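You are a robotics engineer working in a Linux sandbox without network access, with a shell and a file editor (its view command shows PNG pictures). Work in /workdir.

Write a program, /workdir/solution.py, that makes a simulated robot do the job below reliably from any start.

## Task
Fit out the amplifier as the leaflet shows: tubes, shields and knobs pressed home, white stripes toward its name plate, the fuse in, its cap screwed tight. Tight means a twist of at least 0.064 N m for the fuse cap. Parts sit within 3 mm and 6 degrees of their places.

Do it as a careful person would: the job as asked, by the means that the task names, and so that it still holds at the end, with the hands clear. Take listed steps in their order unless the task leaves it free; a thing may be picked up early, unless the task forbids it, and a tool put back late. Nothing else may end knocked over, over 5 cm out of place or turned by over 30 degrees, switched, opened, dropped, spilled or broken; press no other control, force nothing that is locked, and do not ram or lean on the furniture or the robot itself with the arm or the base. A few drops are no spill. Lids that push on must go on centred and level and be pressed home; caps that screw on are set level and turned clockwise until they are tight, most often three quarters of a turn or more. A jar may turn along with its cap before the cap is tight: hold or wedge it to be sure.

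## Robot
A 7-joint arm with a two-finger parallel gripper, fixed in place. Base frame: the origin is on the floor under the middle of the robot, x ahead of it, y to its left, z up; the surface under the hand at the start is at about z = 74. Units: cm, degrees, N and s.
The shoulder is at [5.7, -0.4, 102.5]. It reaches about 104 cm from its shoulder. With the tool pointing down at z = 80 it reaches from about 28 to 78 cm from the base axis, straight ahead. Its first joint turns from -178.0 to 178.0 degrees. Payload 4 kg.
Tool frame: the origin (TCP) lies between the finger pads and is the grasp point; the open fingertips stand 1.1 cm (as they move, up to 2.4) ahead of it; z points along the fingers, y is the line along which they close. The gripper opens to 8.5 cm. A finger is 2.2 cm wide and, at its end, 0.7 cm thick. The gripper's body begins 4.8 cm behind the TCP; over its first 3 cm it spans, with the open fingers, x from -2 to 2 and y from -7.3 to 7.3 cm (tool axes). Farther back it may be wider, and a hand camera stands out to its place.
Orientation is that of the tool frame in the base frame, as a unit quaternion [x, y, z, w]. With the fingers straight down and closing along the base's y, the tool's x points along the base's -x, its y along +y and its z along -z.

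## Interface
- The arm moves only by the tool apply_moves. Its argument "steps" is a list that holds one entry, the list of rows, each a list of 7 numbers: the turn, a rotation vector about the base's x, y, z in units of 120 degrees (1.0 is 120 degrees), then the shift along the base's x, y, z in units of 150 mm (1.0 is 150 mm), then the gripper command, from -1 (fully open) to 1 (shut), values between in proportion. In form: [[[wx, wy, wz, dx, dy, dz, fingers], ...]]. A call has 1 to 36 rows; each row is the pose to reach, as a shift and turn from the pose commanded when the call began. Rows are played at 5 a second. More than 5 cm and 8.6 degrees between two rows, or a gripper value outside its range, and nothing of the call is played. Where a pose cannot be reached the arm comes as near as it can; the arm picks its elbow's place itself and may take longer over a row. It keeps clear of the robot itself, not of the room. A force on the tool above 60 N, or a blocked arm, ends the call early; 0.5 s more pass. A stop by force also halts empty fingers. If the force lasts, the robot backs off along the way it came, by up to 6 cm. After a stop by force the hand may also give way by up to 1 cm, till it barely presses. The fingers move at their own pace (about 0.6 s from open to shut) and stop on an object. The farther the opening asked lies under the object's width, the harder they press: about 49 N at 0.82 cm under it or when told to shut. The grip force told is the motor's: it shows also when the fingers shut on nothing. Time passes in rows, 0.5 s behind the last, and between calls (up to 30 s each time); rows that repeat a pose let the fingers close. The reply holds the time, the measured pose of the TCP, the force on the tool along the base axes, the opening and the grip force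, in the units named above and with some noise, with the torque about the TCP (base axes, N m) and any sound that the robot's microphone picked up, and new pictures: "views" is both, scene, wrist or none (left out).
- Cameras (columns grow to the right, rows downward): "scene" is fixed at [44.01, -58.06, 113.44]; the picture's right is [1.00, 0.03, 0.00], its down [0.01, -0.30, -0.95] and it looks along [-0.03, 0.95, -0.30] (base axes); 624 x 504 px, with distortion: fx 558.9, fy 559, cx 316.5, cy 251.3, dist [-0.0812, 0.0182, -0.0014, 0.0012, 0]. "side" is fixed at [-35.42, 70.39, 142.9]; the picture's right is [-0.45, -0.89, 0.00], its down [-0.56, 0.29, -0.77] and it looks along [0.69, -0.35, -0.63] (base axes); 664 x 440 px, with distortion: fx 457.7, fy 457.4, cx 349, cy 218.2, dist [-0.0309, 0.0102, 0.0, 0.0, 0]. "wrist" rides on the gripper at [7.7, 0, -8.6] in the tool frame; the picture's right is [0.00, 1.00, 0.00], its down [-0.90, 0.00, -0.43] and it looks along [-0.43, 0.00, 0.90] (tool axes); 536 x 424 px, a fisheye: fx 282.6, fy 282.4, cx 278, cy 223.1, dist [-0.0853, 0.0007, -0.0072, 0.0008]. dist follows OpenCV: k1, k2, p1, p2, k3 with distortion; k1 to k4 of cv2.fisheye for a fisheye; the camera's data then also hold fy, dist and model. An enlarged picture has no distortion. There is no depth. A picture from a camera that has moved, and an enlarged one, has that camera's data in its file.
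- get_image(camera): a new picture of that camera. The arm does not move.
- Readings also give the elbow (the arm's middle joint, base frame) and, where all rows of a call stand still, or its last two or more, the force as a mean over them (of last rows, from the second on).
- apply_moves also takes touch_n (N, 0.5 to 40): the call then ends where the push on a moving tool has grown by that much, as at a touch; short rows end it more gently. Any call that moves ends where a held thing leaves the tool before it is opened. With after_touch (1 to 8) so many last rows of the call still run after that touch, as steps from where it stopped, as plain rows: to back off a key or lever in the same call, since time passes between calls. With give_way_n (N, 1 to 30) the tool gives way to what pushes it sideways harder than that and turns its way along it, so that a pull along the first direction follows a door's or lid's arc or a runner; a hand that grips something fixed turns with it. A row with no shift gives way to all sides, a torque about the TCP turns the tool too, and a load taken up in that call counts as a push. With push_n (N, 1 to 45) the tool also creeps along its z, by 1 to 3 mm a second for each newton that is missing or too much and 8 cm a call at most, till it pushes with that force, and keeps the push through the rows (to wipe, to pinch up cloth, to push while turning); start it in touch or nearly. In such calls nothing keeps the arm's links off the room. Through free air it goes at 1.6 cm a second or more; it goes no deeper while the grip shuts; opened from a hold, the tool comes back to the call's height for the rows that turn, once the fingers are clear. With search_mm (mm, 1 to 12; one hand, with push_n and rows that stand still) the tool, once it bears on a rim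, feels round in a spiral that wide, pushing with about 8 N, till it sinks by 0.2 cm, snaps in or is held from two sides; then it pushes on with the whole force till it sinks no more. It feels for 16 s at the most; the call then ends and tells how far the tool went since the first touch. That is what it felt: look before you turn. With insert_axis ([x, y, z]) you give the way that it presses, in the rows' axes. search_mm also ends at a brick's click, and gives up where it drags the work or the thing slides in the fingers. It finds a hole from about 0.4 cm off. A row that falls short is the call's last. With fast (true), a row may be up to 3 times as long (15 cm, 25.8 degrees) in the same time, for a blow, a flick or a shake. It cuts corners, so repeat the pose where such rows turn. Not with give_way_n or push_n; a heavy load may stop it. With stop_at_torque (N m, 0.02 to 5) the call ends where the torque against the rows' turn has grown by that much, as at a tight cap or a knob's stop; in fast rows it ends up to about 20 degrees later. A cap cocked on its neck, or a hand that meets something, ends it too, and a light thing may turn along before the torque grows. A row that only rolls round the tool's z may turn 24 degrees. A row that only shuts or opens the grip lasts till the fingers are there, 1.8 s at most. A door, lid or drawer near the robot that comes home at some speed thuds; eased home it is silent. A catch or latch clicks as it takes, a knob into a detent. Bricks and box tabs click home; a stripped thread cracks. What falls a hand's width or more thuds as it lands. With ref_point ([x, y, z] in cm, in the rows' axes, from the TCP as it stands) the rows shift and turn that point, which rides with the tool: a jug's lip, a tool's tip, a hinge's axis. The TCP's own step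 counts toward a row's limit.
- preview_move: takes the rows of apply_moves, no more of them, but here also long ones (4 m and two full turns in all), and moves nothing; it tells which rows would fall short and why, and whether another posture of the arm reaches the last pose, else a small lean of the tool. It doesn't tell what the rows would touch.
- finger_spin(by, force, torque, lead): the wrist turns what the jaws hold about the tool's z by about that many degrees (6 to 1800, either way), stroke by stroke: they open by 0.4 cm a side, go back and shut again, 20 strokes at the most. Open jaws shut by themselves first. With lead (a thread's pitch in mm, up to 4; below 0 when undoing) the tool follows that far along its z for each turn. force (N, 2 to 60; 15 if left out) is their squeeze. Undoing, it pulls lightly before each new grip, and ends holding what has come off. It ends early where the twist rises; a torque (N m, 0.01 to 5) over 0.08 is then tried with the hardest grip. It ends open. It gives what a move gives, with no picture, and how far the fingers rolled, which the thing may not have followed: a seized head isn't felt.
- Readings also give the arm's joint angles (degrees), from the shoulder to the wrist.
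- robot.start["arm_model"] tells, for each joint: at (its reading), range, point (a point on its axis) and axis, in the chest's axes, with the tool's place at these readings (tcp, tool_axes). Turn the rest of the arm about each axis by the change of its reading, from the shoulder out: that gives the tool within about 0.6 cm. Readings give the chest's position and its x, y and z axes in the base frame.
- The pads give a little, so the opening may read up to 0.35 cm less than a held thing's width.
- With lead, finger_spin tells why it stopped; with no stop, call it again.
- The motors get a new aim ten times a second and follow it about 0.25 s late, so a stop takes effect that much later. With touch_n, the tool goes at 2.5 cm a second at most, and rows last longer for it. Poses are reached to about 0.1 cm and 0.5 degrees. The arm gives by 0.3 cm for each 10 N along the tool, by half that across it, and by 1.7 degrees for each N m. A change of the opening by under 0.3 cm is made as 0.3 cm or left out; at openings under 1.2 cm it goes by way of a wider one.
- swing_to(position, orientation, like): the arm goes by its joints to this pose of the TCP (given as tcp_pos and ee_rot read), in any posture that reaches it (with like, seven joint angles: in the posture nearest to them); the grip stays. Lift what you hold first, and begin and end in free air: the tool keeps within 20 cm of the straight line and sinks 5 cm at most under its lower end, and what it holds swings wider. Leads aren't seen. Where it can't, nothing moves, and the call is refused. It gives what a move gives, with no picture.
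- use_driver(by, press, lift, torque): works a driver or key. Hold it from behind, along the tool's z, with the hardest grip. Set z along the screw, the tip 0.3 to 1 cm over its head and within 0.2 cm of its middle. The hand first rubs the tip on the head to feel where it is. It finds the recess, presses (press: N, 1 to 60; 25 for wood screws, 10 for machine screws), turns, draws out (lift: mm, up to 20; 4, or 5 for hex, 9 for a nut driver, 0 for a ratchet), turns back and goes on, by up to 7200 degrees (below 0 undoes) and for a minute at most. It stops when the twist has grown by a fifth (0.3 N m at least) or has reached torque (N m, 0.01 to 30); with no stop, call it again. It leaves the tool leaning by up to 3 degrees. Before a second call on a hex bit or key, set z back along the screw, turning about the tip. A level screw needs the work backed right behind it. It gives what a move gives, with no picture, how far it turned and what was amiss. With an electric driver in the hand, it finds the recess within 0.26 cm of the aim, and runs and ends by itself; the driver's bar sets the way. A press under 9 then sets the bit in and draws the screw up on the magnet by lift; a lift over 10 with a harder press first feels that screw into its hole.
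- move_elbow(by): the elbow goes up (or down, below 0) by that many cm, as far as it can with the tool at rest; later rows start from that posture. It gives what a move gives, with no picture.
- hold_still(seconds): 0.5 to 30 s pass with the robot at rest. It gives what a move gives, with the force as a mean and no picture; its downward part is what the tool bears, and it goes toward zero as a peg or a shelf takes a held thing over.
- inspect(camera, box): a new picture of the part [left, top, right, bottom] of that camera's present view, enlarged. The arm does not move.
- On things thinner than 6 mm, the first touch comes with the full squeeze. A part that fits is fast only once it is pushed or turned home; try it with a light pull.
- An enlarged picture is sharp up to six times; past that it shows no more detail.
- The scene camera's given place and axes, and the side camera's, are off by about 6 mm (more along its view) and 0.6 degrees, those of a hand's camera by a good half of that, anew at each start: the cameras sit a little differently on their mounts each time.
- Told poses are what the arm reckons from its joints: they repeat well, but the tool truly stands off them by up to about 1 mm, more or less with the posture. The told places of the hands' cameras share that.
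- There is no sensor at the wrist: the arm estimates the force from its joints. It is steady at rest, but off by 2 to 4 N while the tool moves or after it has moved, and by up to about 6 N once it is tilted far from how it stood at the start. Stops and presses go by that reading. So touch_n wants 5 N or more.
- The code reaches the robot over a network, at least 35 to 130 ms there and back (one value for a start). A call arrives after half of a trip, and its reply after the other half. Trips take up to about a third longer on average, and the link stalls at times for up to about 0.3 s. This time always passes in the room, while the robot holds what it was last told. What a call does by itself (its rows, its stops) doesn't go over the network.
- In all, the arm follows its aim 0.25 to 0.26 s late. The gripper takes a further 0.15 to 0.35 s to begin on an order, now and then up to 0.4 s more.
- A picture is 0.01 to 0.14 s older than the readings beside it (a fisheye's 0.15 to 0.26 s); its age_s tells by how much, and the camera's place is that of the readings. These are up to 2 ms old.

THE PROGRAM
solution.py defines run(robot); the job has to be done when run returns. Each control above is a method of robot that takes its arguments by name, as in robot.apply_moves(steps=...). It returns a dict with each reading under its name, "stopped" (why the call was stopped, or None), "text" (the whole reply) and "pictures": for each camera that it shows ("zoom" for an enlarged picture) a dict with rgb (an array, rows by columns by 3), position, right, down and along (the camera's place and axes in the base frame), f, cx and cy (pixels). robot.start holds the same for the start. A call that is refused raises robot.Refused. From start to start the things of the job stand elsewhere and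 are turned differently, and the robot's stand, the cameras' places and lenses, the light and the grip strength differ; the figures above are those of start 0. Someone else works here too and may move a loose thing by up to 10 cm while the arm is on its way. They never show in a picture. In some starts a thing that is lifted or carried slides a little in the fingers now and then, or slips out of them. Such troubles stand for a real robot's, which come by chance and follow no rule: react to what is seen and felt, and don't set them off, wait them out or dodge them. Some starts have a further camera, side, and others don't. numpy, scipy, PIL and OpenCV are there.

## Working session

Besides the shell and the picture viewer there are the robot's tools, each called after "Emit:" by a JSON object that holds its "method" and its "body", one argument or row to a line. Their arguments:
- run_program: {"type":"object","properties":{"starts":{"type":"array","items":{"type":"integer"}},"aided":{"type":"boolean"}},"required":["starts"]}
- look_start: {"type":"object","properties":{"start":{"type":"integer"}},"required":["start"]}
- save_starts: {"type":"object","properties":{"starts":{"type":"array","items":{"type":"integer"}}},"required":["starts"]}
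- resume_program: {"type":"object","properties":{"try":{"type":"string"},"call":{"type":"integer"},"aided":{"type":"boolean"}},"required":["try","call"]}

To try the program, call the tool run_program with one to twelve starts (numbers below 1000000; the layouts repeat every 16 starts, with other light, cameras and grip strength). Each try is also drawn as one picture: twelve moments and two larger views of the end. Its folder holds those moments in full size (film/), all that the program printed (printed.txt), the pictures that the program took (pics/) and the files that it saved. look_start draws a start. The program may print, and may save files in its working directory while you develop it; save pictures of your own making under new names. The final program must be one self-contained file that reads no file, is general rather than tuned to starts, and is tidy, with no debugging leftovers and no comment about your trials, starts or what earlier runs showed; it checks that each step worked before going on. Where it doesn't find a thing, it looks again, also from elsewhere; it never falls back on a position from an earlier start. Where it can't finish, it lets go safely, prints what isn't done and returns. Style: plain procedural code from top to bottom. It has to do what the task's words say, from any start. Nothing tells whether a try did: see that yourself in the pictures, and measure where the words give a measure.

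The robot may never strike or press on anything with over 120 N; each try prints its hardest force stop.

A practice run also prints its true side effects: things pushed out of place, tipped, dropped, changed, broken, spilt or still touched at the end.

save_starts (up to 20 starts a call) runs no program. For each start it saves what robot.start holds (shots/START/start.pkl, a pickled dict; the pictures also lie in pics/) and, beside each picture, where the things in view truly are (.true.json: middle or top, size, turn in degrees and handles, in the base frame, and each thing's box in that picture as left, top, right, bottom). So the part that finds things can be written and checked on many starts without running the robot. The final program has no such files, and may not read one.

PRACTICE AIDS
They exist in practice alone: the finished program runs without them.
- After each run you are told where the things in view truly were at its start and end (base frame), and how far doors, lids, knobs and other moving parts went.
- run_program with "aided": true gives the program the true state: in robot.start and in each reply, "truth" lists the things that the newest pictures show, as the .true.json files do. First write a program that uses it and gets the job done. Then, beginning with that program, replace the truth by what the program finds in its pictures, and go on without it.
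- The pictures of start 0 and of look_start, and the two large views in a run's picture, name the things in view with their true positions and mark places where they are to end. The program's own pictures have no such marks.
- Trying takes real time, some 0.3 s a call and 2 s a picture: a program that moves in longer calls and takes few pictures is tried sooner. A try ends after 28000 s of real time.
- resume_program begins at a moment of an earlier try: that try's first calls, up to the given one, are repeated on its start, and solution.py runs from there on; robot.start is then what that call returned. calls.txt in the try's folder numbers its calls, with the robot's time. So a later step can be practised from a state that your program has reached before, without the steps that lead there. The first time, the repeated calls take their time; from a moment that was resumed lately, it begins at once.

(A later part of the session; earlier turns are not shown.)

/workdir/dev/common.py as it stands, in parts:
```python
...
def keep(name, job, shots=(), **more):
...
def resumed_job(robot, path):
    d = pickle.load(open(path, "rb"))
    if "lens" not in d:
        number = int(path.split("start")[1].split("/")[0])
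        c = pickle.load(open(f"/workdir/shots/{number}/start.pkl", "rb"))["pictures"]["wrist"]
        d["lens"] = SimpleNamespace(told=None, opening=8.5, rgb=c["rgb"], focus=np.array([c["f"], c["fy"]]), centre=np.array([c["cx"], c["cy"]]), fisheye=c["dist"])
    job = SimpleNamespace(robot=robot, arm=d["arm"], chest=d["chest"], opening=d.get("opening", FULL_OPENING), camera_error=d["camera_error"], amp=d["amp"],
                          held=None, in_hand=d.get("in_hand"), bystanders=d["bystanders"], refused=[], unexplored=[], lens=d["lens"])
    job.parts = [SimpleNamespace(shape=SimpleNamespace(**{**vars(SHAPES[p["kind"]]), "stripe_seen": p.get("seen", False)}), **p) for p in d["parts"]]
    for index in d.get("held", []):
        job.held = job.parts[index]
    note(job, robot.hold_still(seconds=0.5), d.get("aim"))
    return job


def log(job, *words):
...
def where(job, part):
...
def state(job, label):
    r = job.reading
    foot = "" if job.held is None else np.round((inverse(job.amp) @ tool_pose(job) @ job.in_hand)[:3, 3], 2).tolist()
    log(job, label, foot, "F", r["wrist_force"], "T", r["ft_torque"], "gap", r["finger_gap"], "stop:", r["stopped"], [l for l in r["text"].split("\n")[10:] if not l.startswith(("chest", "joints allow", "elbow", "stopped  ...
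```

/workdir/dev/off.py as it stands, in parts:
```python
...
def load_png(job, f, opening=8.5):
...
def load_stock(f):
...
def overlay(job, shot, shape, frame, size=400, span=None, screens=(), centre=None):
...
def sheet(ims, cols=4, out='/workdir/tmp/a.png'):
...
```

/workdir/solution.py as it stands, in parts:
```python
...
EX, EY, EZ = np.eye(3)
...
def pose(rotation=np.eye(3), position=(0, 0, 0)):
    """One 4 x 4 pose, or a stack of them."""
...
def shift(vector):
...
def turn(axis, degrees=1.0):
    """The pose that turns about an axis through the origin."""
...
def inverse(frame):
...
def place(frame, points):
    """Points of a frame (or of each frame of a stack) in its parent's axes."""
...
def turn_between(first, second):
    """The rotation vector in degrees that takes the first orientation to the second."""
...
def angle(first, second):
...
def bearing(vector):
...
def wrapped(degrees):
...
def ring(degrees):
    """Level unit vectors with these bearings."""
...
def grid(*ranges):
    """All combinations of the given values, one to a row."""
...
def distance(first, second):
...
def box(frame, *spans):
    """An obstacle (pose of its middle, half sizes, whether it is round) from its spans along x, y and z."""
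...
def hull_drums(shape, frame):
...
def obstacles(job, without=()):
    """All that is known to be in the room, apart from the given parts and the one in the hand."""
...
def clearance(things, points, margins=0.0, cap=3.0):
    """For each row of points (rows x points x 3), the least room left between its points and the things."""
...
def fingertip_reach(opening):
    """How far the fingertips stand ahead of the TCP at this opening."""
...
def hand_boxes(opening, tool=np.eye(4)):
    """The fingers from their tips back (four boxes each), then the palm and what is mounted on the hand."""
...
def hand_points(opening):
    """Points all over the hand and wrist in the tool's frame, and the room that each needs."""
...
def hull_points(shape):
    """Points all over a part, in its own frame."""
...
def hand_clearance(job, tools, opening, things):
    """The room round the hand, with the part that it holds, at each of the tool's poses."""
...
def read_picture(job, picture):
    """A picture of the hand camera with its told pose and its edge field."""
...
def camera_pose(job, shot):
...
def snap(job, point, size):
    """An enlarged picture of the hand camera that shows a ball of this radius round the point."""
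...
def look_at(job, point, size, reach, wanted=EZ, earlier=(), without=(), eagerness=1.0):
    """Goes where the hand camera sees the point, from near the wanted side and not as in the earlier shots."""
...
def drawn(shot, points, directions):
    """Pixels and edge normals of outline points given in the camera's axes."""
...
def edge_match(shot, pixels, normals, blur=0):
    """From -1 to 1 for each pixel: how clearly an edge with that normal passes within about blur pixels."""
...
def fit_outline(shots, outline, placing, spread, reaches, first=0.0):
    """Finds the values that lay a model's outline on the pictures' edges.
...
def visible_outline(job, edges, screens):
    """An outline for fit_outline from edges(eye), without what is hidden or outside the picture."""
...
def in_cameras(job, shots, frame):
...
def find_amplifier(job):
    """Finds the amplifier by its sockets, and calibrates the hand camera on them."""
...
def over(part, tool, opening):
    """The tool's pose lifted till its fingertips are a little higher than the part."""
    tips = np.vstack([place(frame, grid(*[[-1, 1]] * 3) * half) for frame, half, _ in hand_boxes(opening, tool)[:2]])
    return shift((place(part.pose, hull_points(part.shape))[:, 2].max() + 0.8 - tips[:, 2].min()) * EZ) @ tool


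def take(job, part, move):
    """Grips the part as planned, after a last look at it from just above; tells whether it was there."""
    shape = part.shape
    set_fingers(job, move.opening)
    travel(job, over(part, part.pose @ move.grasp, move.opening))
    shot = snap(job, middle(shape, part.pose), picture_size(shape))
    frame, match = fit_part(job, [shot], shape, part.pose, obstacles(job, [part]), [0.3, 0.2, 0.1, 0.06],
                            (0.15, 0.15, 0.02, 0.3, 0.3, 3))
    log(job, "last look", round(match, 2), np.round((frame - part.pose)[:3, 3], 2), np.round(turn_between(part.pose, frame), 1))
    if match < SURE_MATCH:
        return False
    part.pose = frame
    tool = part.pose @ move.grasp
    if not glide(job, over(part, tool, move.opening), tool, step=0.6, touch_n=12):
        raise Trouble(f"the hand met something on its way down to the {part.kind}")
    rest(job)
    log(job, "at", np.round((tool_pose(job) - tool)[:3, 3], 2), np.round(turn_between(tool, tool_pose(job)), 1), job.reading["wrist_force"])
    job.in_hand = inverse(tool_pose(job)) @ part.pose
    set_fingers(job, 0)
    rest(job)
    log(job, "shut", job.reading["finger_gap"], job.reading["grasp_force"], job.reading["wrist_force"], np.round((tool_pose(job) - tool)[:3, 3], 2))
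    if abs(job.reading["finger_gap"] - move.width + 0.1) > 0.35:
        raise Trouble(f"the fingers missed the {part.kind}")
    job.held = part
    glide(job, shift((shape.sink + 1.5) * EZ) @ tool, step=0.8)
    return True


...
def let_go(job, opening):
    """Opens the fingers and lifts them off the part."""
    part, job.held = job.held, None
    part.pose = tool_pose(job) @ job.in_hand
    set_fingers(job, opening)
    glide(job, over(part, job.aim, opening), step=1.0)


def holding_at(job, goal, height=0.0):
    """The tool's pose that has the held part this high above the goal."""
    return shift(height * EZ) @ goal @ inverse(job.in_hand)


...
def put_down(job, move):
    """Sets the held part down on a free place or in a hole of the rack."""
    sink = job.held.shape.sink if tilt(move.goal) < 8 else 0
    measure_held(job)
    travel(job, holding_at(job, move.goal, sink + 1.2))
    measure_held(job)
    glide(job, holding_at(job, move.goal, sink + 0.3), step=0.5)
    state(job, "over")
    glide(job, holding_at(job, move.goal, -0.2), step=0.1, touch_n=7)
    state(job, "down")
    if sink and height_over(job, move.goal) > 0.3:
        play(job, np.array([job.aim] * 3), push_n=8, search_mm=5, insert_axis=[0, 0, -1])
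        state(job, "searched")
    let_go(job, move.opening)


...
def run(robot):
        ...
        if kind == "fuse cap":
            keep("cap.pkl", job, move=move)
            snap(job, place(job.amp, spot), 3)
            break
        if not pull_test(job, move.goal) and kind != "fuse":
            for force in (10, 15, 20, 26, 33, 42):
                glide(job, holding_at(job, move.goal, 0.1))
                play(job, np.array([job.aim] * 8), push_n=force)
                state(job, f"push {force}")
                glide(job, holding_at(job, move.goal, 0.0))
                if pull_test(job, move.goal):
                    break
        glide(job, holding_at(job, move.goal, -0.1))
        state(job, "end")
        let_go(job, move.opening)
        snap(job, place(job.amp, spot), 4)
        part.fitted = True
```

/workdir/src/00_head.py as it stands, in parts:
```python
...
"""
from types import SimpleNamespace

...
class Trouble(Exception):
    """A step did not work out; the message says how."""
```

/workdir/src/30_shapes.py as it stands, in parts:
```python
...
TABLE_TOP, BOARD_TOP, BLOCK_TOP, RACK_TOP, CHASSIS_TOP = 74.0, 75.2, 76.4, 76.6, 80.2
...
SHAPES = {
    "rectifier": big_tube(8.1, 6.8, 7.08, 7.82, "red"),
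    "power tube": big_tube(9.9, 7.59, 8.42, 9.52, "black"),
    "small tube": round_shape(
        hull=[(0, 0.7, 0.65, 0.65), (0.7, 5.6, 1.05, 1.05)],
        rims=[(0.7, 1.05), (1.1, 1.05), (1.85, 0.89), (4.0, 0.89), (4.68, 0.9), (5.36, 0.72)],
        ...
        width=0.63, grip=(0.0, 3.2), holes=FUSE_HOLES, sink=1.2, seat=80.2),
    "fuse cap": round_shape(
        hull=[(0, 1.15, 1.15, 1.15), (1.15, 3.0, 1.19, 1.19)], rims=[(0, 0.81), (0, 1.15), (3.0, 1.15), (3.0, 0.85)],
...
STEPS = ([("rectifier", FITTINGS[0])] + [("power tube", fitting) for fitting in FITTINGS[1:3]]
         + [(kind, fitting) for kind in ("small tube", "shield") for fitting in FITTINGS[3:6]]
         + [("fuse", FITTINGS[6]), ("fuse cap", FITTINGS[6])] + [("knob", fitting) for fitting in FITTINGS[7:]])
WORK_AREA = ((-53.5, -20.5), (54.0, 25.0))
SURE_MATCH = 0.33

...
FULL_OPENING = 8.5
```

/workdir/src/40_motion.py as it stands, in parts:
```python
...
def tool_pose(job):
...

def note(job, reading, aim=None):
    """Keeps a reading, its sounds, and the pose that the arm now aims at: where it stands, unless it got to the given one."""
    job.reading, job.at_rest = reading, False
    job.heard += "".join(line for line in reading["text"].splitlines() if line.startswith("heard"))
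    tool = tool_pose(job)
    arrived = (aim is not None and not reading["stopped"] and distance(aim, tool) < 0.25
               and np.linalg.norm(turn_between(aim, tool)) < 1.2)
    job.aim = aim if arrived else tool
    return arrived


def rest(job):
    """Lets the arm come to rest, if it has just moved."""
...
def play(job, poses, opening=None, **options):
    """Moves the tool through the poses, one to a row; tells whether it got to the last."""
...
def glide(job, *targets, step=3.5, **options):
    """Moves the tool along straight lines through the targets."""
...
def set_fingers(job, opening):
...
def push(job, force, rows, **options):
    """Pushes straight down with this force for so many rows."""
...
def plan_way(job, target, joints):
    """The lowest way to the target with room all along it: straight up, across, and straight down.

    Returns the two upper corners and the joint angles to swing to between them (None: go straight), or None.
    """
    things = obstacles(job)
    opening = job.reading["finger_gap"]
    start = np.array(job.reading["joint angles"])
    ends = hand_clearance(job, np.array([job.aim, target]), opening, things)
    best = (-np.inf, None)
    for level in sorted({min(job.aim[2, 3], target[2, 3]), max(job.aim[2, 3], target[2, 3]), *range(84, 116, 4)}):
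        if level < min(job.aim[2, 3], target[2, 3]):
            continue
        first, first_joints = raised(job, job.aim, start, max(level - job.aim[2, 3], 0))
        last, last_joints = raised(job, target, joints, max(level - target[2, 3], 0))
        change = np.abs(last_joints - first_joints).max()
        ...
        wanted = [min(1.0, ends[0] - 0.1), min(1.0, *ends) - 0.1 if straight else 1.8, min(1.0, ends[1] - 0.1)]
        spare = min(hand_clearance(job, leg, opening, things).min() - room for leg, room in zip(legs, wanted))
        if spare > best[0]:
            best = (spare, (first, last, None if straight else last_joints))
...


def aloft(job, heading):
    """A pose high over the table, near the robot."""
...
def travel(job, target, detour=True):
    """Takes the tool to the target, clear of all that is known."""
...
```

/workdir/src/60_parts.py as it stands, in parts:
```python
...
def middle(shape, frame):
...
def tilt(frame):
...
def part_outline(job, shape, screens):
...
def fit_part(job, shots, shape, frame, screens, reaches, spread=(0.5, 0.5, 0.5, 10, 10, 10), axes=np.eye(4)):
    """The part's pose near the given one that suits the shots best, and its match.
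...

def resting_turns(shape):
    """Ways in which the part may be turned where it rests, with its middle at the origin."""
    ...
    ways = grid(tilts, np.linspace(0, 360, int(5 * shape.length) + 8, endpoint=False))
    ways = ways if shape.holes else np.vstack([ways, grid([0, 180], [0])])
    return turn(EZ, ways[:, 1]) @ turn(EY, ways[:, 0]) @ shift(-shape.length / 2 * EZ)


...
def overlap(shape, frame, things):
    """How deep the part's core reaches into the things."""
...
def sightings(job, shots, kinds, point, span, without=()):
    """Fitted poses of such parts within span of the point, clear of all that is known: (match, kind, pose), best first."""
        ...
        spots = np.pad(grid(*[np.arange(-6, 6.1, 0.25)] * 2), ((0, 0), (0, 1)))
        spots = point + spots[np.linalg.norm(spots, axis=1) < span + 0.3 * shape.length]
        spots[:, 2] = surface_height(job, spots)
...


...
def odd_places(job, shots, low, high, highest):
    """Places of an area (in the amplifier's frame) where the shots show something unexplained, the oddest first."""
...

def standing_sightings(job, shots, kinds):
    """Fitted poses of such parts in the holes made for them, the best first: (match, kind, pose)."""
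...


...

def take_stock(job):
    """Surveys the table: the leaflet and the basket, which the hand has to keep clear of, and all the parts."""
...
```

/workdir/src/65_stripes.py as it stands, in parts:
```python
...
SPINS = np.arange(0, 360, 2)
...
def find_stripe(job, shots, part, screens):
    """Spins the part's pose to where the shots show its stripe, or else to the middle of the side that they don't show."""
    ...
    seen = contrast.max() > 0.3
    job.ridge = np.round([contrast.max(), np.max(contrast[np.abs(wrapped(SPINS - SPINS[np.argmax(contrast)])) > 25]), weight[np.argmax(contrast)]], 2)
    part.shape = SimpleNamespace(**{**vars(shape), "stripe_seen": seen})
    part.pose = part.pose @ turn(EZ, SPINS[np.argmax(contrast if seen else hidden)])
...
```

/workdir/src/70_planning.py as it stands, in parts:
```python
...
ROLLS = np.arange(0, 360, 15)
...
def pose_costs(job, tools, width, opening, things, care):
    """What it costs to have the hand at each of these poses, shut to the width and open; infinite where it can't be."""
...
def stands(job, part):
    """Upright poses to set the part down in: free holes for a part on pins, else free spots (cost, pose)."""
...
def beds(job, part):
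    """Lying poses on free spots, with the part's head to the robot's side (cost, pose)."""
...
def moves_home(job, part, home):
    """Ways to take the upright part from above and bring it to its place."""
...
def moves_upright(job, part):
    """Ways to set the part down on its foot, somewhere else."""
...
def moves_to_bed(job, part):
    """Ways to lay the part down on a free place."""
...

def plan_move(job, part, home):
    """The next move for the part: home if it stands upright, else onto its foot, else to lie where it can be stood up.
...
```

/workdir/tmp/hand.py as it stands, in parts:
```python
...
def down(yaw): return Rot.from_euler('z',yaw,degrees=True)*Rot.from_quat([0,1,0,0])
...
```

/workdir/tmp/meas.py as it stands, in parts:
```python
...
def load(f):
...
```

```bash
cd /workdir && cp -r src tmp/src_bak1 && python3 - <<'EOF'
import re
def sub(path, old, new, count=1):
    s = open(path).read()
    assert old in s, (path, old)
    open(path, 'w').write(s.replace(old, new, count))

# motion: drop detection
sub('src/40_motion.py', '''def note(job, reading, aim=None):''', '''def lose(job, part, point, message):
    """Strikes the part from the list, to be sought again round the point."""
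    job.parts = [other for other in job.parts if other is not part]
    job.held, job.lost_near = None, point
    raise Trouble(message)


def note(job, reading, aim=None):''')
sub('src/40_motion.py', '''    job.aim = aim if arrived else tool
    return arrived''', '''    job.aim = aim if arrived else tool
    log(job, "text", reading["text"].splitlines()[10:]) if job.held and (reading["stopped"] and "as much as" not in reading["stopped"] or "thud" in reading["text"]) else None
    if job.held and reading["finger_gap"] < 0.4 * job.held.shape.width:
        lose(job, job.held, tool[:3, 3], f"the {job.held.kind} slipped out of the fingers")
    return arrived''')
sub('src/40_motion.py', '''    things = obstacles(job)
    opening = job.reading["finger_gap"]
''', '''    things, opening = obstacles(job), job.reading["finger_gap"]
    strays = [box(np.eye(4), (-200, 200), (-200, 200), (0, BOARD_TOP + 2.6))] if distance(job.aim, target) > 4 else []
''')
sub('src/40_motion.py', '''        spare = min(hand_clearance(job, leg, opening, things).min() - room for leg, room in zip(legs, wanted))
''', '''        spare = min(hand_clearance(job, leg, opening, things + strays * (leg is across)).min() - room
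                    for leg, room in zip(legs, wanted))
''')

# parts
sub('src/30_shapes.py', 'SURE_MATCH = 0.33', 'CLEAR_MATCH, SURE_MATCH, FAINT_MATCH = 0.5, 0.38, 0.25')
sub('src/60_parts.py', '''    ways = ways if shape.holes else np.vstack([ways, grid([0, 180], [0])])
''', '''    ways = np.vstack([ways, grid([0] if shape.holes else [0, 180], [0])])
''')
sub('src/60_parts.py', 'span + 0.3 * shape.length]', 'span + 0.42 * shape.length]')
sub('src/60_parts.py', '''def resting_turns(shape):''', '''def refit(job, shot, shape, frames, screens, spread, axes=np.eye(4)):
    """The part's pose and match in one shot: near the first of these poses, unless another suits clearly better."""
    seen = inverse(camera_pose(job, shot)) @ frames
    points, directions = part_outline(job, shape, screens)(shot, seen[0])
    if len(points) < 5:
        return frames[0], 0.0
    pixels, normals = drawn(shot, place(seen, points[::2]), directions[::2] @ np.swapaxes(seen[:, :3, :3], 1, 2))
    rough = edge_match(shot, pixels, normals, round(0.06 * shot.focus[0] / seen[0, 2, 3])).mean(axis=1)
    best = fit_part(job, [shot], shape, frames[0], screens, [0.3, 0.2, 0.1, 0.06], spread, axes)
    least = best[1] + 0.05
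    for _ in range(3):
        frame = frames[np.argmax(rough)]
        rough[(distance(frames, frame) < 0.35) & (angle(frames[:, :3, 2], frame[:3, 2]) < 9)] = -1
        frame, match = fit_part(job, [shot], shape, frame, screens, [0.15, 0.1, 0.08, 0.06], spread, axes)
        if match > least:
            best, least = (frame, match), match
    return best


def resting_turns(shape):''')
s = open('src/60_parts.py').read()
a, b = s.index('def standing_sightings'), s.index('def take_stock')
s = s[:a] + '''def standing_sightings(job, shots, kinds, point=None):
    """Fitted poses of such parts in the holes made for them (near the point, if given), the best first."""
    things = obstacles(job)
    found = []
    for kind in sorted(set(kinds)):
        shape = SHAPES[kind]
        for frame in (in_hole(job, shape, hole) for hole in shape.holes):
            if point is None or np.linalg.norm((frame[:3, 3] - point)[:2]) < 3:
                frame, match = fit_part(job, shots, shape, frame, things, [0.15, 0.1], (0.05, 0.05, 0.03, 1, 1, 1))
                found.append((match, kind, frame))
    return sorted(found, key=lambda sighting: -sighting[0])


def missing_kinds(job):
    """The kinds of parts that the job needs and whose places are not known."""
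    missing = [kind for kind, _ in STEPS]
    for part in job.parts:
        missing.remove(part.kind)
    return missing


def known_parts(job):
    return [thing for part in job.parts for thing in hull_drums(part.shape, part.pose)]


def accept(job, found, then=SURE_MATCH):
    """Takes sure sightings of missing parts into the list of parts; after the first, those that match better than then."""
    least = SURE_MATCH
    for match, kind, frame in found:
        if match > least and kind in missing_kinds(job) and overlap(SHAPES[kind], frame, known_parts(job)) < 0:
            job.parts.append(SimpleNamespace(kind=kind, shape=SHAPES[kind], pose=frame, fitted=False, tries=0))
            least = then
            log(job, "found", kind, round(match, 2), where(job, job.parts[-1]))


def survey(job, low, high):
    """Pictures from above of an area of the amplifier's frame, lane by lane, as far as the arm reaches."""
    xs, ys = (np.linspace(start, end, 2 * int(np.ceil((end - start) / 23)) + 1)[1::2] for start, end in zip(low, high))
    shots = []
    for lane, y in enumerate(ys):
        for x in xs[::-1 if lane % 2 else 1]:
            with suppress(Trouble):
                shots.append(look_at(job, place(job.amp, [x, y, 76]), 16, 37, eagerness=2))
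    return shots


def identify_parts(job, shots, low, high, highest):
    """Finds missing parts in an area that the shots show: in their holes, then by close looks at all that is odd."""
    accept(job, standing_sightings(job, shots, missing_kinds(job)))
    visited = []
    for least in (0.55, 0.4, 0.25):
        places = [spot for density, spot in odd_places(job, shots, low, high, highest) if density > least][:20]
        if least < 0.5:
            places[:0] = [place(job.amp, hole) + EZ for kind in missing_kinds(job) for hole in SHAPES[kind].holes
                          if np.all((low < np.array(hole[:2])) & (high > np.array(hole[:2])))]
        while places and missing_kinds(job):
            spot = places.pop(int(np.argmin(np.linalg.norm(places - job.aim[:3, 3], axis=1))) if least > 0.5 else 0)
            if (clearance(known_parts(job), spot[None, None])[0] < 0.9
                    or any(np.linalg.norm(spot - other) < 1.5 for other in visited)):
                continue
            visited.append(spot)
            with suppress(Trouble):
                close = [look_at(job, spot, 7.5, 25)]
                close.append(look_at(job, spot, 7.5, 25, earlier=close))
                accept(job, standing_sightings(job, close, missing_kinds(job), spot))
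                accept(job, sightings(job, close, missing_kinds(job), spot, 1.6), then=CLEAR_MATCH)
        if not missing_kinds(job):
            break


''' + s[b:] + '''def search(job, kind):
    """Seeks a part: round where it was lost, then all over the work area, then beyond it."""
    low, high = np.array(WORK_AREA)
    areas = [(low, high), (low - 14, high + (14, 4))]
    if job.lost_near is not None:
        spot = place(inverse(job.amp), job.lost_near)[:2]
        areas.insert(0, (spot - 11.4, spot + 11.4))
    set_fingers(job, FULL_OPENING)
    job.unexplored = [box(job.amp, (-80, 80), (-40, 40), (0, 82))]
    for area in areas:
        if not loose_parts(job, kind):
            identify_parts(job, survey(job, *area), *area, highest=82)
    job.unexplored, job.lost_near = [], None
    return loose_parts(job, kind)


'''
s = s.replace('''def known_parts(job):''', '''def loose_parts(job, kind):
    return [part for part in job.parts if part.kind == kind and not part.fitted]


def known_parts(job):''')
open('src/60_parts.py', 'w').write(s)
sub('src/00_head.py', 'from types import', 'from contextlib import suppress\nfrom types import')
sub('src/65_stripes.py', '    job.ridge = np.round([contrast.max(), np.max(contrast[np.abs(wrapped(SPINS - SPINS[np.argmax(contrast)])) > 25]), weight[np.argmax(contrast)]], 2)\n',
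    '    log(job, "stripe", np.round([contrast.max(), np.max(contrast[np.abs(wrapped(SPINS - SPINS[np.argmax(contrast)])) > 25]), weight[np.argmax(contrast)]], 2))\n')
open('src/65_stripes.py', 'a').write('''def by_top_stripe(job, shot, shape, frame):
    """The pose spun to the direction of the stripe on the part's top, if it has one there."""
    if not shape.stripe_seen or shape.stripe.normals[-1, 2] < 0.9:
        return frame
    on_top = shape.stripe.normals[:, 2] > 0.9
    points = np.vstack([shape.stripe.points[on_top] + side * shape.stripe.width * EX for side in (-0.5, 0.5)])
    outline = visible_outline(job, lambda eye: (points, np.tile(EY, (len(points), 1))), [])
    values = fit_outline([shot], outline, lambda values: in_cameras(job, [shot], frame @ shift(values[0] * EX) @ turn(EZ, values[1])),
                         [0.1, 30], [0.1, 0.06, 0.04, 0.03])
    return frame @ turn(EZ, values[1])


''')

# planner: None instead of raising
s = open('src/70_planning.py').read()
a = s.index('def plan_move')
s = s[:a] + '''def plan_move(job, part, home=None):
    """The part's next move, or None: home if it stands upright, else onto its foot, else to lie where it can be stood up."""
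    if home is not None and tilt(part.pose) < 8 and (part.shape.stripe_seen or not part.shape.stripe):
        for move in moves_home(job, part, home):
            return move
    upright = moves_upright(job, part)
    if upright and upright[0].cost < 12.5:
        return upright[0]
    was = part.pose
    for move in moves_to_bed(job, part)[:5]:
        part.pose = move.goal
        following = moves_upright(job, part)
        part.pose = was
        if following and (not upright or max(move.cost, following[0].cost) + 3 < upright[0].cost):
            return move
    return upright[0] if upright else None


'''
open('src/70_planning.py', 'w').write(s)
EOF
cat > src/80_handling.py <<'EOF'
# ---------------------------------------------------------------- handling a part

def picture_size(shape):
    return max(shape.length / 2, shape.radius) + 1.3


def look_at_part(job, part, side, earlier=()):
    return look_at(job, middle(part.shape, part.pose), picture_size(part.shape) + 0.7, 17 + part.shape.length / 2,
                   side, earlier, [part], eagerness=2)


def stripe_side(part, heading=0):
    """The way to look at an upright part's stripe from."""
    return EZ + 0.65 * part.pose[:3, :3] @ ring(heading - 90)


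def locate(job, part):
    """Measures the part's pose from two sides, and finds its stripe."""
    shape, screens = SHAPES[part.kind], obstacles(job, [part])
    set_fingers(job, FULL_OPENING)
    for _ in range(2):
        if tilt(part.pose) > 8:
            sides = [EZ + 0.5 * part.pose[:3, 2], EZ - 0.5 * part.pose[:3, 2]]
        else:
            sides = [stripe_side(part, -35), stripe_side(part, 35)] if shape.holes and shape.stripe else [EZ, EZ]
        shots, point = [], middle(shape, part.pose)
        for side in sides:
            shots.append(look_at_part(job, part, side, shots))
        frame, match = fit_part(job, shots, shape, part.pose, screens, [0.3, 0.2, 0.12, 0.08])
        log(job, "located", part.kind, round(match, 2), np.round(distance(frame, part.pose), 2))
        for other_match, _, other in sightings(job, shots, [part.kind], point, 1.0, [part])[:1]:
            if other_match > match + 0.03:
                log(job, "better", round(other_match, 2), np.round(distance(frame, other), 2), np.round(angle(frame[:3, 2], other[:3, 2])))
                frame, match = other, other_match
        if match < SURE_MATCH:
            lose(job, part, point, f"the {part.kind} is not where it was")
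        part.pose = frame
        if np.linalg.norm(middle(shape, frame) - point) < 1.5:
            break
    if shape.stripe:
        find_stripe(job, shots, part, screens)
        while tilt(part.pose) < 8 and not part.shape.stripe_seen and len(shots) < 4:
            shots.append(look_at_part(job, part, stripe_side(part), shots))
            find_stripe(job, shots, part, screens)
        if tilt(part.pose) < 8:
            part.pose = by_top_stripe(job, shots[0], part.shape, part.pose)
    log(job, where(job, part))


def over(part, tool, opening):
    """The tool's pose lifted till its fingertips are a little higher than the part."""
    tips = np.vstack([place(frame, grid(*[[-1, 1]] * 3) * half) for frame, half, _ in hand_boxes(opening, tool)[:2]])
    return shift((place(part.pose, hull_points(part.shape))[:, 2].max() + 0.8 - tips[:, 2].min()) * EZ) @ tool


def take(job, part, move):
    """Grips the part as planned, after a last look at it from just above, and lifts it."""
    shape = part.shape
    set_fingers(job, move.opening)
    travel(job, over(part, part.pose @ move.grasp, move.opening))
    shot = snap(job, middle(shape, part.pose), picture_size(shape))
    slides = np.vstack([[0, 0, 0], grid(*[np.arange(-0.6, 0.61, 0.1)] * 2, [0])])
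    frame, match = refit(job, shot, shape, shift(slides) @ part.pose, obstacles(job, [part]), (0.15, 0.15, 0.02, 0.3, 0.3, 3))
    log(job, "last look", round(match, 2), np.round((frame - part.pose)[:3, 3], 2), np.round(turn_between(part.pose, frame), 1))
    if match < FAINT_MATCH:
        raise Trouble(f"the {part.kind} does not show under the hand")
    part.pose = frame
    tool = part.pose @ move.grasp
    if not glide(job, over(part, tool, move.opening), tool, step=0.6, touch_n=12):
        state(job, "met")
        job.refused.append(tool)
        raise Trouble(f"the hand met something on its way down to the {part.kind}")
    rest(job)
    job.in_hand = inverse(tool_pose(job)) @ part.pose
    set_fingers(job, 0)
    rest(job)
    log(job, "shut", job.reading["finger_gap"], job.reading["grasp_force"], job.reading["wrist_force"], np.round((tool_pose(job) - tool)[:3, 3], 2))
    if abs(job.reading["finger_gap"] - move.width + 0.1) > 0.35:
        set_fingers(job, move.opening)
        raise Trouble(f"the fingers missed the {part.kind}")
    job.held = part
    glide(job, shift((shape.sink + 1.5) * EZ) @ tool, step=0.8)
    measure_held(job)


def measure_held(job):
    """Measures how the part sits in the hand, also if it has slid; tells whether it was seen there."""
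    shape = job.held.shape
    rest(job)
    tool = tool_pose(job)
    shot = snap(job, middle(shape, tool @ job.in_hand), picture_size(shape) + 0.3)
    slips = np.vstack([[0, 0, 0], grid(np.arange(-0.9, 0.91, 0.15), np.arange(-0.6, 1.81, 0.15), np.arange(-24, 25, 6))])
    frames = tool @ shift(slips[:, :2] @ [EX, EZ]) @ turn(EY, slips[:, 2]) @ job.in_hand
    frame, match = refit(job, shot, shape, frames, [], (0.1, 0.1, 0.1, 2, 2, 2), tool)
    log(job, "held", round(match, 2), "foot", np.round((inverse(tool) @ frame - job.in_hand)[:3, 3], 2), "turn", np.round(turn_between(job.in_hand, inverse(tool) @ frame), 1), "top", np.round(turn_between(frame, by_top_stripe(job, shot, shape, frame))[2], 1))
    if match > FAINT_MATCH:
        job.in_hand = inverse(tool) @ (by_top_stripe(job, shot, shape, frame) if tilt(frame) < 25 else frame)
    return match > FAINT_MATCH


def holding_at(job, goal, height=0.0):
    """The tool's pose that has the held part this high above the goal."""
    return shift(height * EZ) @ goal @ inverse(job.in_hand)


def height_over(job, goal):
    return (tool_pose(job) @ job.in_hand - goal)[2, 3]


def lower(job, goal, depth):
    """Takes the held part over the goal and lowers it there, the last depth of the way into a hole or over a fitting.

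    Tells whether it got there.
    """
    travel(job, holding_at(job, goal, depth + 1.8))
    measure_held(job)
    points, _ = hand_points(job.reading["finger_gap"])
    if clearance(obstacles(job), place(holding_at(job, goal), points)[None])[0] < -0.1:
        raise Trouble(f"the {job.held.kind} has slid too far in the fingers")
    glide(job, holding_at(job, goal, depth + 1.0), holding_at(job, goal, depth + 0.35), step=0.5)
    glide(job, holding_at(job, goal, -0.3), step=0.1 if depth < 3 else 0.15, touch_n=6)
    state(job, "touch")
    if depth and height_over(job, goal) > 0.4:
        push(job, 8, 3, search_mm=5)
        state(job, "searched")
        push(job, 2, 4)
        if height_over(job, goal) > 0.4:
            measure_held(job)
    return height_over(job, goal) < 0.4


def let_go(job, opening):
    """Opens the fingers and lifts them off the part."""
    part, job.held = job.held, None
    part.pose = tool_pose(job) @ job.in_hand
    set_fingers(job, opening)
    glide(job, over(part, job.aim, opening), step=1.0)


def put_down(job, goal, opening):
    """Sets the held part down on a free place or in a hole made for it."""
    part = job.held
    depth = part.shape.sink if tilt(goal) < 8 else 0
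    if not lower(job, goal, depth):
        job.refused.append(holding_at(job, goal))
        glide(job, holding_at(job, goal, depth + 2), step=0.5)
        raise Trouble(f"the {part.kind} did not get down to its place")
    let_go(job, opening)
    if tilt(goal) < 8:
        part.pose = shift((part.pose - goal)[:3, 3] * [1, 1, 0] * (depth == 0)) @ goal


def set_aside(job):
    """Sets the held part down, however it sits in the hand; where no free place suits, straight down."""
    part, width = job.held, job.reading["finger_gap"]
    goals = np.array([goal @ spin for _, goal in stands(job, part) + beds(job, part) for spin in turn(EZ, ROLLS)])
    cost = pose_costs(job, goals @ inverse(job.in_hand), width, width + 0.6, obstacles(job), 0.3) + tilt(goals) / 20
    if np.isfinite(cost.min()):
        put_down(job, goals[np.argmin(cost)], width + 0.6)
    else:
        glide(job, shift((TABLE_TOP - job.aim[2, 3]) * EZ) @ job.aim, step=0.4, touch_n=6)
        let_go(job, width + 0.6)


def recover(job):
    """Gets the hand empty and clear after a step has failed."""
    play(job, np.array([job.aim] * 4))
    if job.held:
        set_aside(job)
    elif job.aim[2, 3] < 92:
        glide(job, shift(4 * EZ) @ job.aim, step=1.0)


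EOF
cat > src/85_fitting.py <<'EOF'
# ---------------------------------------------------------------- fitting a part

def press_home(job, move):
    """Presses the held part home till it snaps in, and lets go; what slides in the grip is pressed from above."""
    part = job.held
    for force in (14, 22, 30, 37):
        if "snap" not in job.heard and height_over(job, move.goal) > -0.35:
            push(job, force, 6)
            state(job, f"push {force}")
    push(job, 2, 5)
    state(job, "unloaded")
    let_go(job, move.opening)
    part.pose = move.goal
    if "snap" not in job.heard:
        upright = turn(np.cross(job.aim[:3, 2], -EZ), np.degrees(1.0)) @ job.aim
        tool = pose(upright[:3, :3], place(part.pose, (part.shape.length + fingertip_reach(0) + 0.7) * EZ))
        glide(job, shift(EZ) @ tool)
        set_fingers(job, 0)
        glide(job, shift(-1.3 * EZ) @ tool, step=0.15, touch_n=6)
        state(job, "on top")
        push(job, 45, 9)
        state(job, "pressed")
        push(job, 2, 5)
        glide(job, shift(EZ) @ tool, step=1.0)
    if "snap" not in job.heard:
        raise Trouble(f"the {part.kind} did not snap home")


def screw_tight(job, move):
    """Screws the held cap down till it is tight, and lets go."""
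    cap, job.held = job.held, None
    for _ in range(3):
        note(job, job.robot.finger_spin(by=720, force=15, torque=0.08, lead=1.0))
        state(job, "spin")
        if "twist" in job.reading["text"]:
            break
    job.opening = job.reading["finger_gap"]
    cap.pose = move.goal
    set_fingers(job, move.opening)
    glide(job, over(cap, job.aim, move.opening), step=1.0)


def check_place(job, part, home):
    """Looks at the part in its place: is it there, straight, with its stripe to the name plate?"""
    part.pose, screens = home, obstacles(job, [part] + [other for other in job.parts if distance(other.pose, home) < 1])
    set_fingers(job, FULL_OPENING)
    shot = look_at_part(job, part, stripe_side(part))
    frame, match = fit_part(job, [shot], SHAPES[part.kind], home, screens, [0.3, 0.2, 0.1, 0.06], (0.1, 0.1, 0.1, 1, 1, 1))
    part.pose = pose(home[:3, :3], frame[:3, 3])
    if part.shape.stripe:
        find_stripe(job, [shot], part, screens)
        part.pose = by_top_stripe(job, shot, part.shape, pose((turn(EZ, bearing(part.pose[:3, 0])))[:3, :3], part.pose[:3, 3]))
    log(job, "check", round(match, 2), np.round((inverse(home) @ frame)[:3, 3], 2), np.round(tilt(frame), 1), where(job, part))
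    if match < FAINT_MATCH or distance(frame, home) > 0.35 or tilt(frame) > 5:
        raise Trouble(f"the {part.kind} does not sit in its place")
    if part.shape.stripe and (not part.shape.stripe_seen or angle(part.pose[:3, 0], home[:3, 0]) > 4):
        raise Trouble(f"the {part.kind}'s stripe does not face the name plate")
    part.pose, part.fitted = home, True


def install(job, move, spot, home):
    """Fits the held part in its place."""
    part = job.held
    tops = [other.pose[2, 3] + other.shape.length for other in job.parts if other.fitted and distance(other.pose, home) < 2]
    depth = max([spot[2]] + tops) - home[2, 3]
    job.heard = ""
    if not (lower(job, move.goal, depth) or lower(job, move.goal, depth)):
        glide(job, holding_at(job, move.goal, depth + 2), step=0.5)
        raise Trouble(f"the {part.kind} did not go in")
    if part.kind == "fuse":
        let_go(job, move.opening)
    elif part.kind == "fuse cap":
        screw_tight(job, move)
    else:
        press_home(job, move)
    check_place(job, part, home)


def make_room(job, part):
    """Moves the nearest loose part out of this one's way."""
    others = [other for other in job.parts if other is not part and not other.fitted and distance(other.pose, part.pose) < 16]
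    for other in sorted(others, key=lambda other: np.linalg.norm(middle(other.shape, other.pose) - middle(part.shape, part.pose))):
        locate(job, other)
        move = plan_move(job, other)
        if move:
            take(job, other, move)
            return put_down(job, move.goal, move.opening)
    raise Trouble(f"there is no way to take the {part.kind}")


def advance(job, part, spot, unsure):
    """Brings the part one move nearer to its place, or into it."""
    home = job.amp @ shift([spot[0], spot[1], part.shape.seat])
    if unsure or tilt(part.pose) > 8 or part.shape.stripe:
        locate(job, part)
    move = plan_move(job, part, home)
    if move is None:
        return make_room(job, part)
    log(job, "move: pitch", round(angle(move.grasp[:3, 2], -EZ)), "cost", round(move.cost, 1), "open", round(move.opening - move.width, 2), "to", np.round((inverse(job.amp) @ move.goal)[:3, 3], 1), "tilt", round(tilt(move.goal)))
    take(job, part, move)
    if distance(move.goal, home) < 0.1:
        install(job, move, spot, home)
    else:
        put_down(job, move.goal, move.opening)


def fit_out(job, kind, spot):
    """Does one step of the leaflet, with new tries where something goes wrong."""
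    troubled = False
    log(job, "=====", kind, spot)
    for _ in range(16):
        try:
            if troubled:
                recover(job)
            parts = loose_parts(job, kind) or search(job, kind)
            if not parts:
                break
            part = min(parts, key=lambda part: (part.tries // 6, tilt(part.pose) > 8, distance(part.pose, job.aim)))
            part.tries += 1
            advance(job, part, spot, troubled)
            troubled = False
            if part.fitted:
                return
        except (Trouble, job.robot.Refused) as trouble:
            print(f"Trying again: {trouble}.")
            log(job, "TROUBLE", trouble)
            troubled = True
    raise Trouble(f"no {kind} could be found and fitted")


EOF
cat > src/90_main.py <<'EOF'
# ---------------------------------------------------------------- the job

def start_job(robot):
    start = robot.start
    job = SimpleNamespace(robot=robot, arm={name: np.array(value, float) for name, value in start["arm_model"].items()},
                          chest=pose(np.array(start["chest axes"]).T, start["chest position"]), opening=FULL_OPENING,
                          camera_error=np.eye(4), heard="", amp=None, parts=[], held=None, in_hand=None, lost_near=None,
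                          bystanders=[], refused=[], unexplored=[box(np.eye(4), (-200, 200), (-200, 200), (0, 100.5))])
    note(job, start)
    job.lens = read_picture(job, start["pictures"]["wrist"])
    return job


def withdraw(job):
    """Sets down what the hand may still hold, and takes it clear of everything."""
    for _ in range(3):
        with suppress(Trouble, job.robot.Refused):
            recover(job)
            return travel(job, aloft(job, bearing(job.aim[:3, 3])))


def run(robot):
    job = start_job(robot)
    steps = list(STEPS)
    try:
        find_amplifier(job)
        take_stock(job)
        keep("stock.pkl", job)
        while steps:
            kind, (_, spot) = steps[0]
            fit_out(job, kind, spot)
            del steps[0]
        print("The amplifier is fitted out.")
    except (Trouble, robot.Refused) as trouble:
        print(f"Stopped: {trouble}. Not fitted: {', '.join(kind for kind, _ in steps)}.")
    withdraw(job)


EOF
cat > dev/quick.py <<'EOF'
import glob


def stocked_job(robot):
    """Skips the survey: takes the stock that an earlier run of the same start saved."""
    job = start_job(robot)
    for number in range(16):
        s = pickle.load(open(f"/workdir/shots/{number}/start.pkl", "rb"))
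        if np.allclose(s["joint angles"], robot.start["joint angles"], atol=0.3) and np.abs(s["pictures"]["wrist"]["rgb"].astype(float) - robot.start["pictures"]["wrist"]["rgb"]).mean() < 8:
            break
    else:
        raise SystemExit("unknown start")
    d = pickle.load(open(sorted(glob.glob(f"/workdir/runs/0*_start{number}/stock.pkl"))[-1], "rb"))
    job.amp, job.camera_error, job.bystanders, job.unexplored = d["amp"], d["camera_error"], d["bystanders"], []
    job.parts = [SimpleNamespace(kind=p["kind"], shape=SHAPES[p["kind"]], pose=p["pose"], fitted=False, tries=0) for p in d["parts"]]
    job.number = number
    return job


EOF
cat > dev/exp3.py <<'EOF'
def screw_tight(job, move):
    cap, job.held = job.held, None
    z0 = tool_pose(job)[2, 3]
    force, torque = {0: (15, 0.08), 1: (15, 0.09), 2: (25, 0.1), 3: (15, 0.12)}[job.number % 4]
    log(job, "params", force, torque)
    for _ in range(2):
        note(job, job.robot.finger_spin(by=900, force=force, torque=torque, lead=1.0))
        log(job, "spin", round(tool_pose(job)[2, 3] - z0, 2), job.reading["text"], {k: v for k, v in job.reading.items() if k not in ("text", "pictures")})
        snap(job, middle(cap.shape, move.goal), 3)
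        if job.reading.get("stopped"):
            break
    job.opening = job.reading["finger_gap"]
    cap.pose = move.goal
    set_fingers(job, move.opening)
    glide(job, over(cap, job.aim, move.opening), step=1.0)


def lower(job, goal, depth, plain=lower):
    result = plain(job, goal, depth)
    return result or (job.held.kind == "fuse cap" and depth and height_over(job, goal) < 1.2)


def check_place(job, part, home, plain=check_place):
    with suppress(Trouble):
        plain(job, part, home)
    part.fitted = True


def run(robot):
    job = stocked_job(robot)
    for index in (9, 10):
        kind, (_, spot) = STEPS[index]
        fit_out(job, kind, spot)
    withdraw(job)
EOF
sed -i 's/held=None, in_hand=d.get("in_hand"), bystanders/held=None, heard="", lost_near=None, in_hand=d.get("in_hand"), bystanders/' dev/common.py
./build.sh dev/common.py dev/quick.py dev/exp3.py && python3 -m pyflakes solution.py 2>/dev/null; ls shots; ls runs/015_start0/pics | tail -12
```

```text
0
1
10
11
12
13
14
15
2
3
4
5
6
7
8
9
702_zoom.json
702_zoom.png
709_zoom.json
709_zoom.png
715_zoom.json
715_zoom.png
723_zoom.json
723_zoom.png
726_zoom.json
726_zoom.png
732_zoom.json
732_zoom.png
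```

```bash
cd /workdir && cat > tmp/q1.py <<'EOF'
exec(open('/workdir/dev/off.py').read())
job = load_stock('/workdir/runs/011_start0/stock.pkl')
for p in job.parts: p.tries = 0
cap = [p for p in job.parts if p.kind == 'fuse cap'][0]
R='/workdir/runs/015_start0/pics/'
shots = [load_png(job, R + f'{n}_zoom.png') for n in (723, 726)]
point = place(job.amp, [42.19, -12.9, 75.2]) + job.amp[:3,:3] @ ring(142) * 1.5
t=time.time()
found = sightings(job, shots, ['fuse cap'], point, 1.0, [cap])
print(time.time()-t)
for m,k,f in found:
    cap.pose=f; print(round(m,2), where(job, cap))
cap.pose = found[0][2]
last = load_png(job, R + '732_zoom.png', 3.46)
slides = np.vstack([[0, 0, 0], grid(*[np.arange(-0.6, 0.61, 0.1)] * 2, [0])])
t=time.time()
frame, match = refit(job, last, cap.shape, shift(slides) @ cap.pose, obstacles(job, [cap]), (0.15, 0.15, 0.02, 0.3, 0.3, 3))
print(match, (frame-cap.pose)[:3,3], time.time()-t)
sheet([overlay(job, s, cap.shape, cap.pose) for s in shots] + [overlay(job, last, cap.shape, frame)], 3)
EOF
python3 tmp/q1.py
```

```text
0.3823127746582031
0.8 foot [42.44, -12.68, 75.18] tilt 90.0 az 139 spin 163.7
0.52 foot [40.15, -10.73, 75.18] tilt 90.3 az -40 spin 141.6
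0.31 foot [42.21, -12.46, 76.54] tilt 127.0 az 140 spin -41.0
0.3 foot [40.43, -10.84, 76.45] tilt 125.6 az -44 spin 131.1
0.14 foot [40.43, -12.13, 75.92] tilt 109.6 az 43 spin -135.3
0.7070408095048459 [ 0.    0.07 -0.  ] 0.04596066474914551
```

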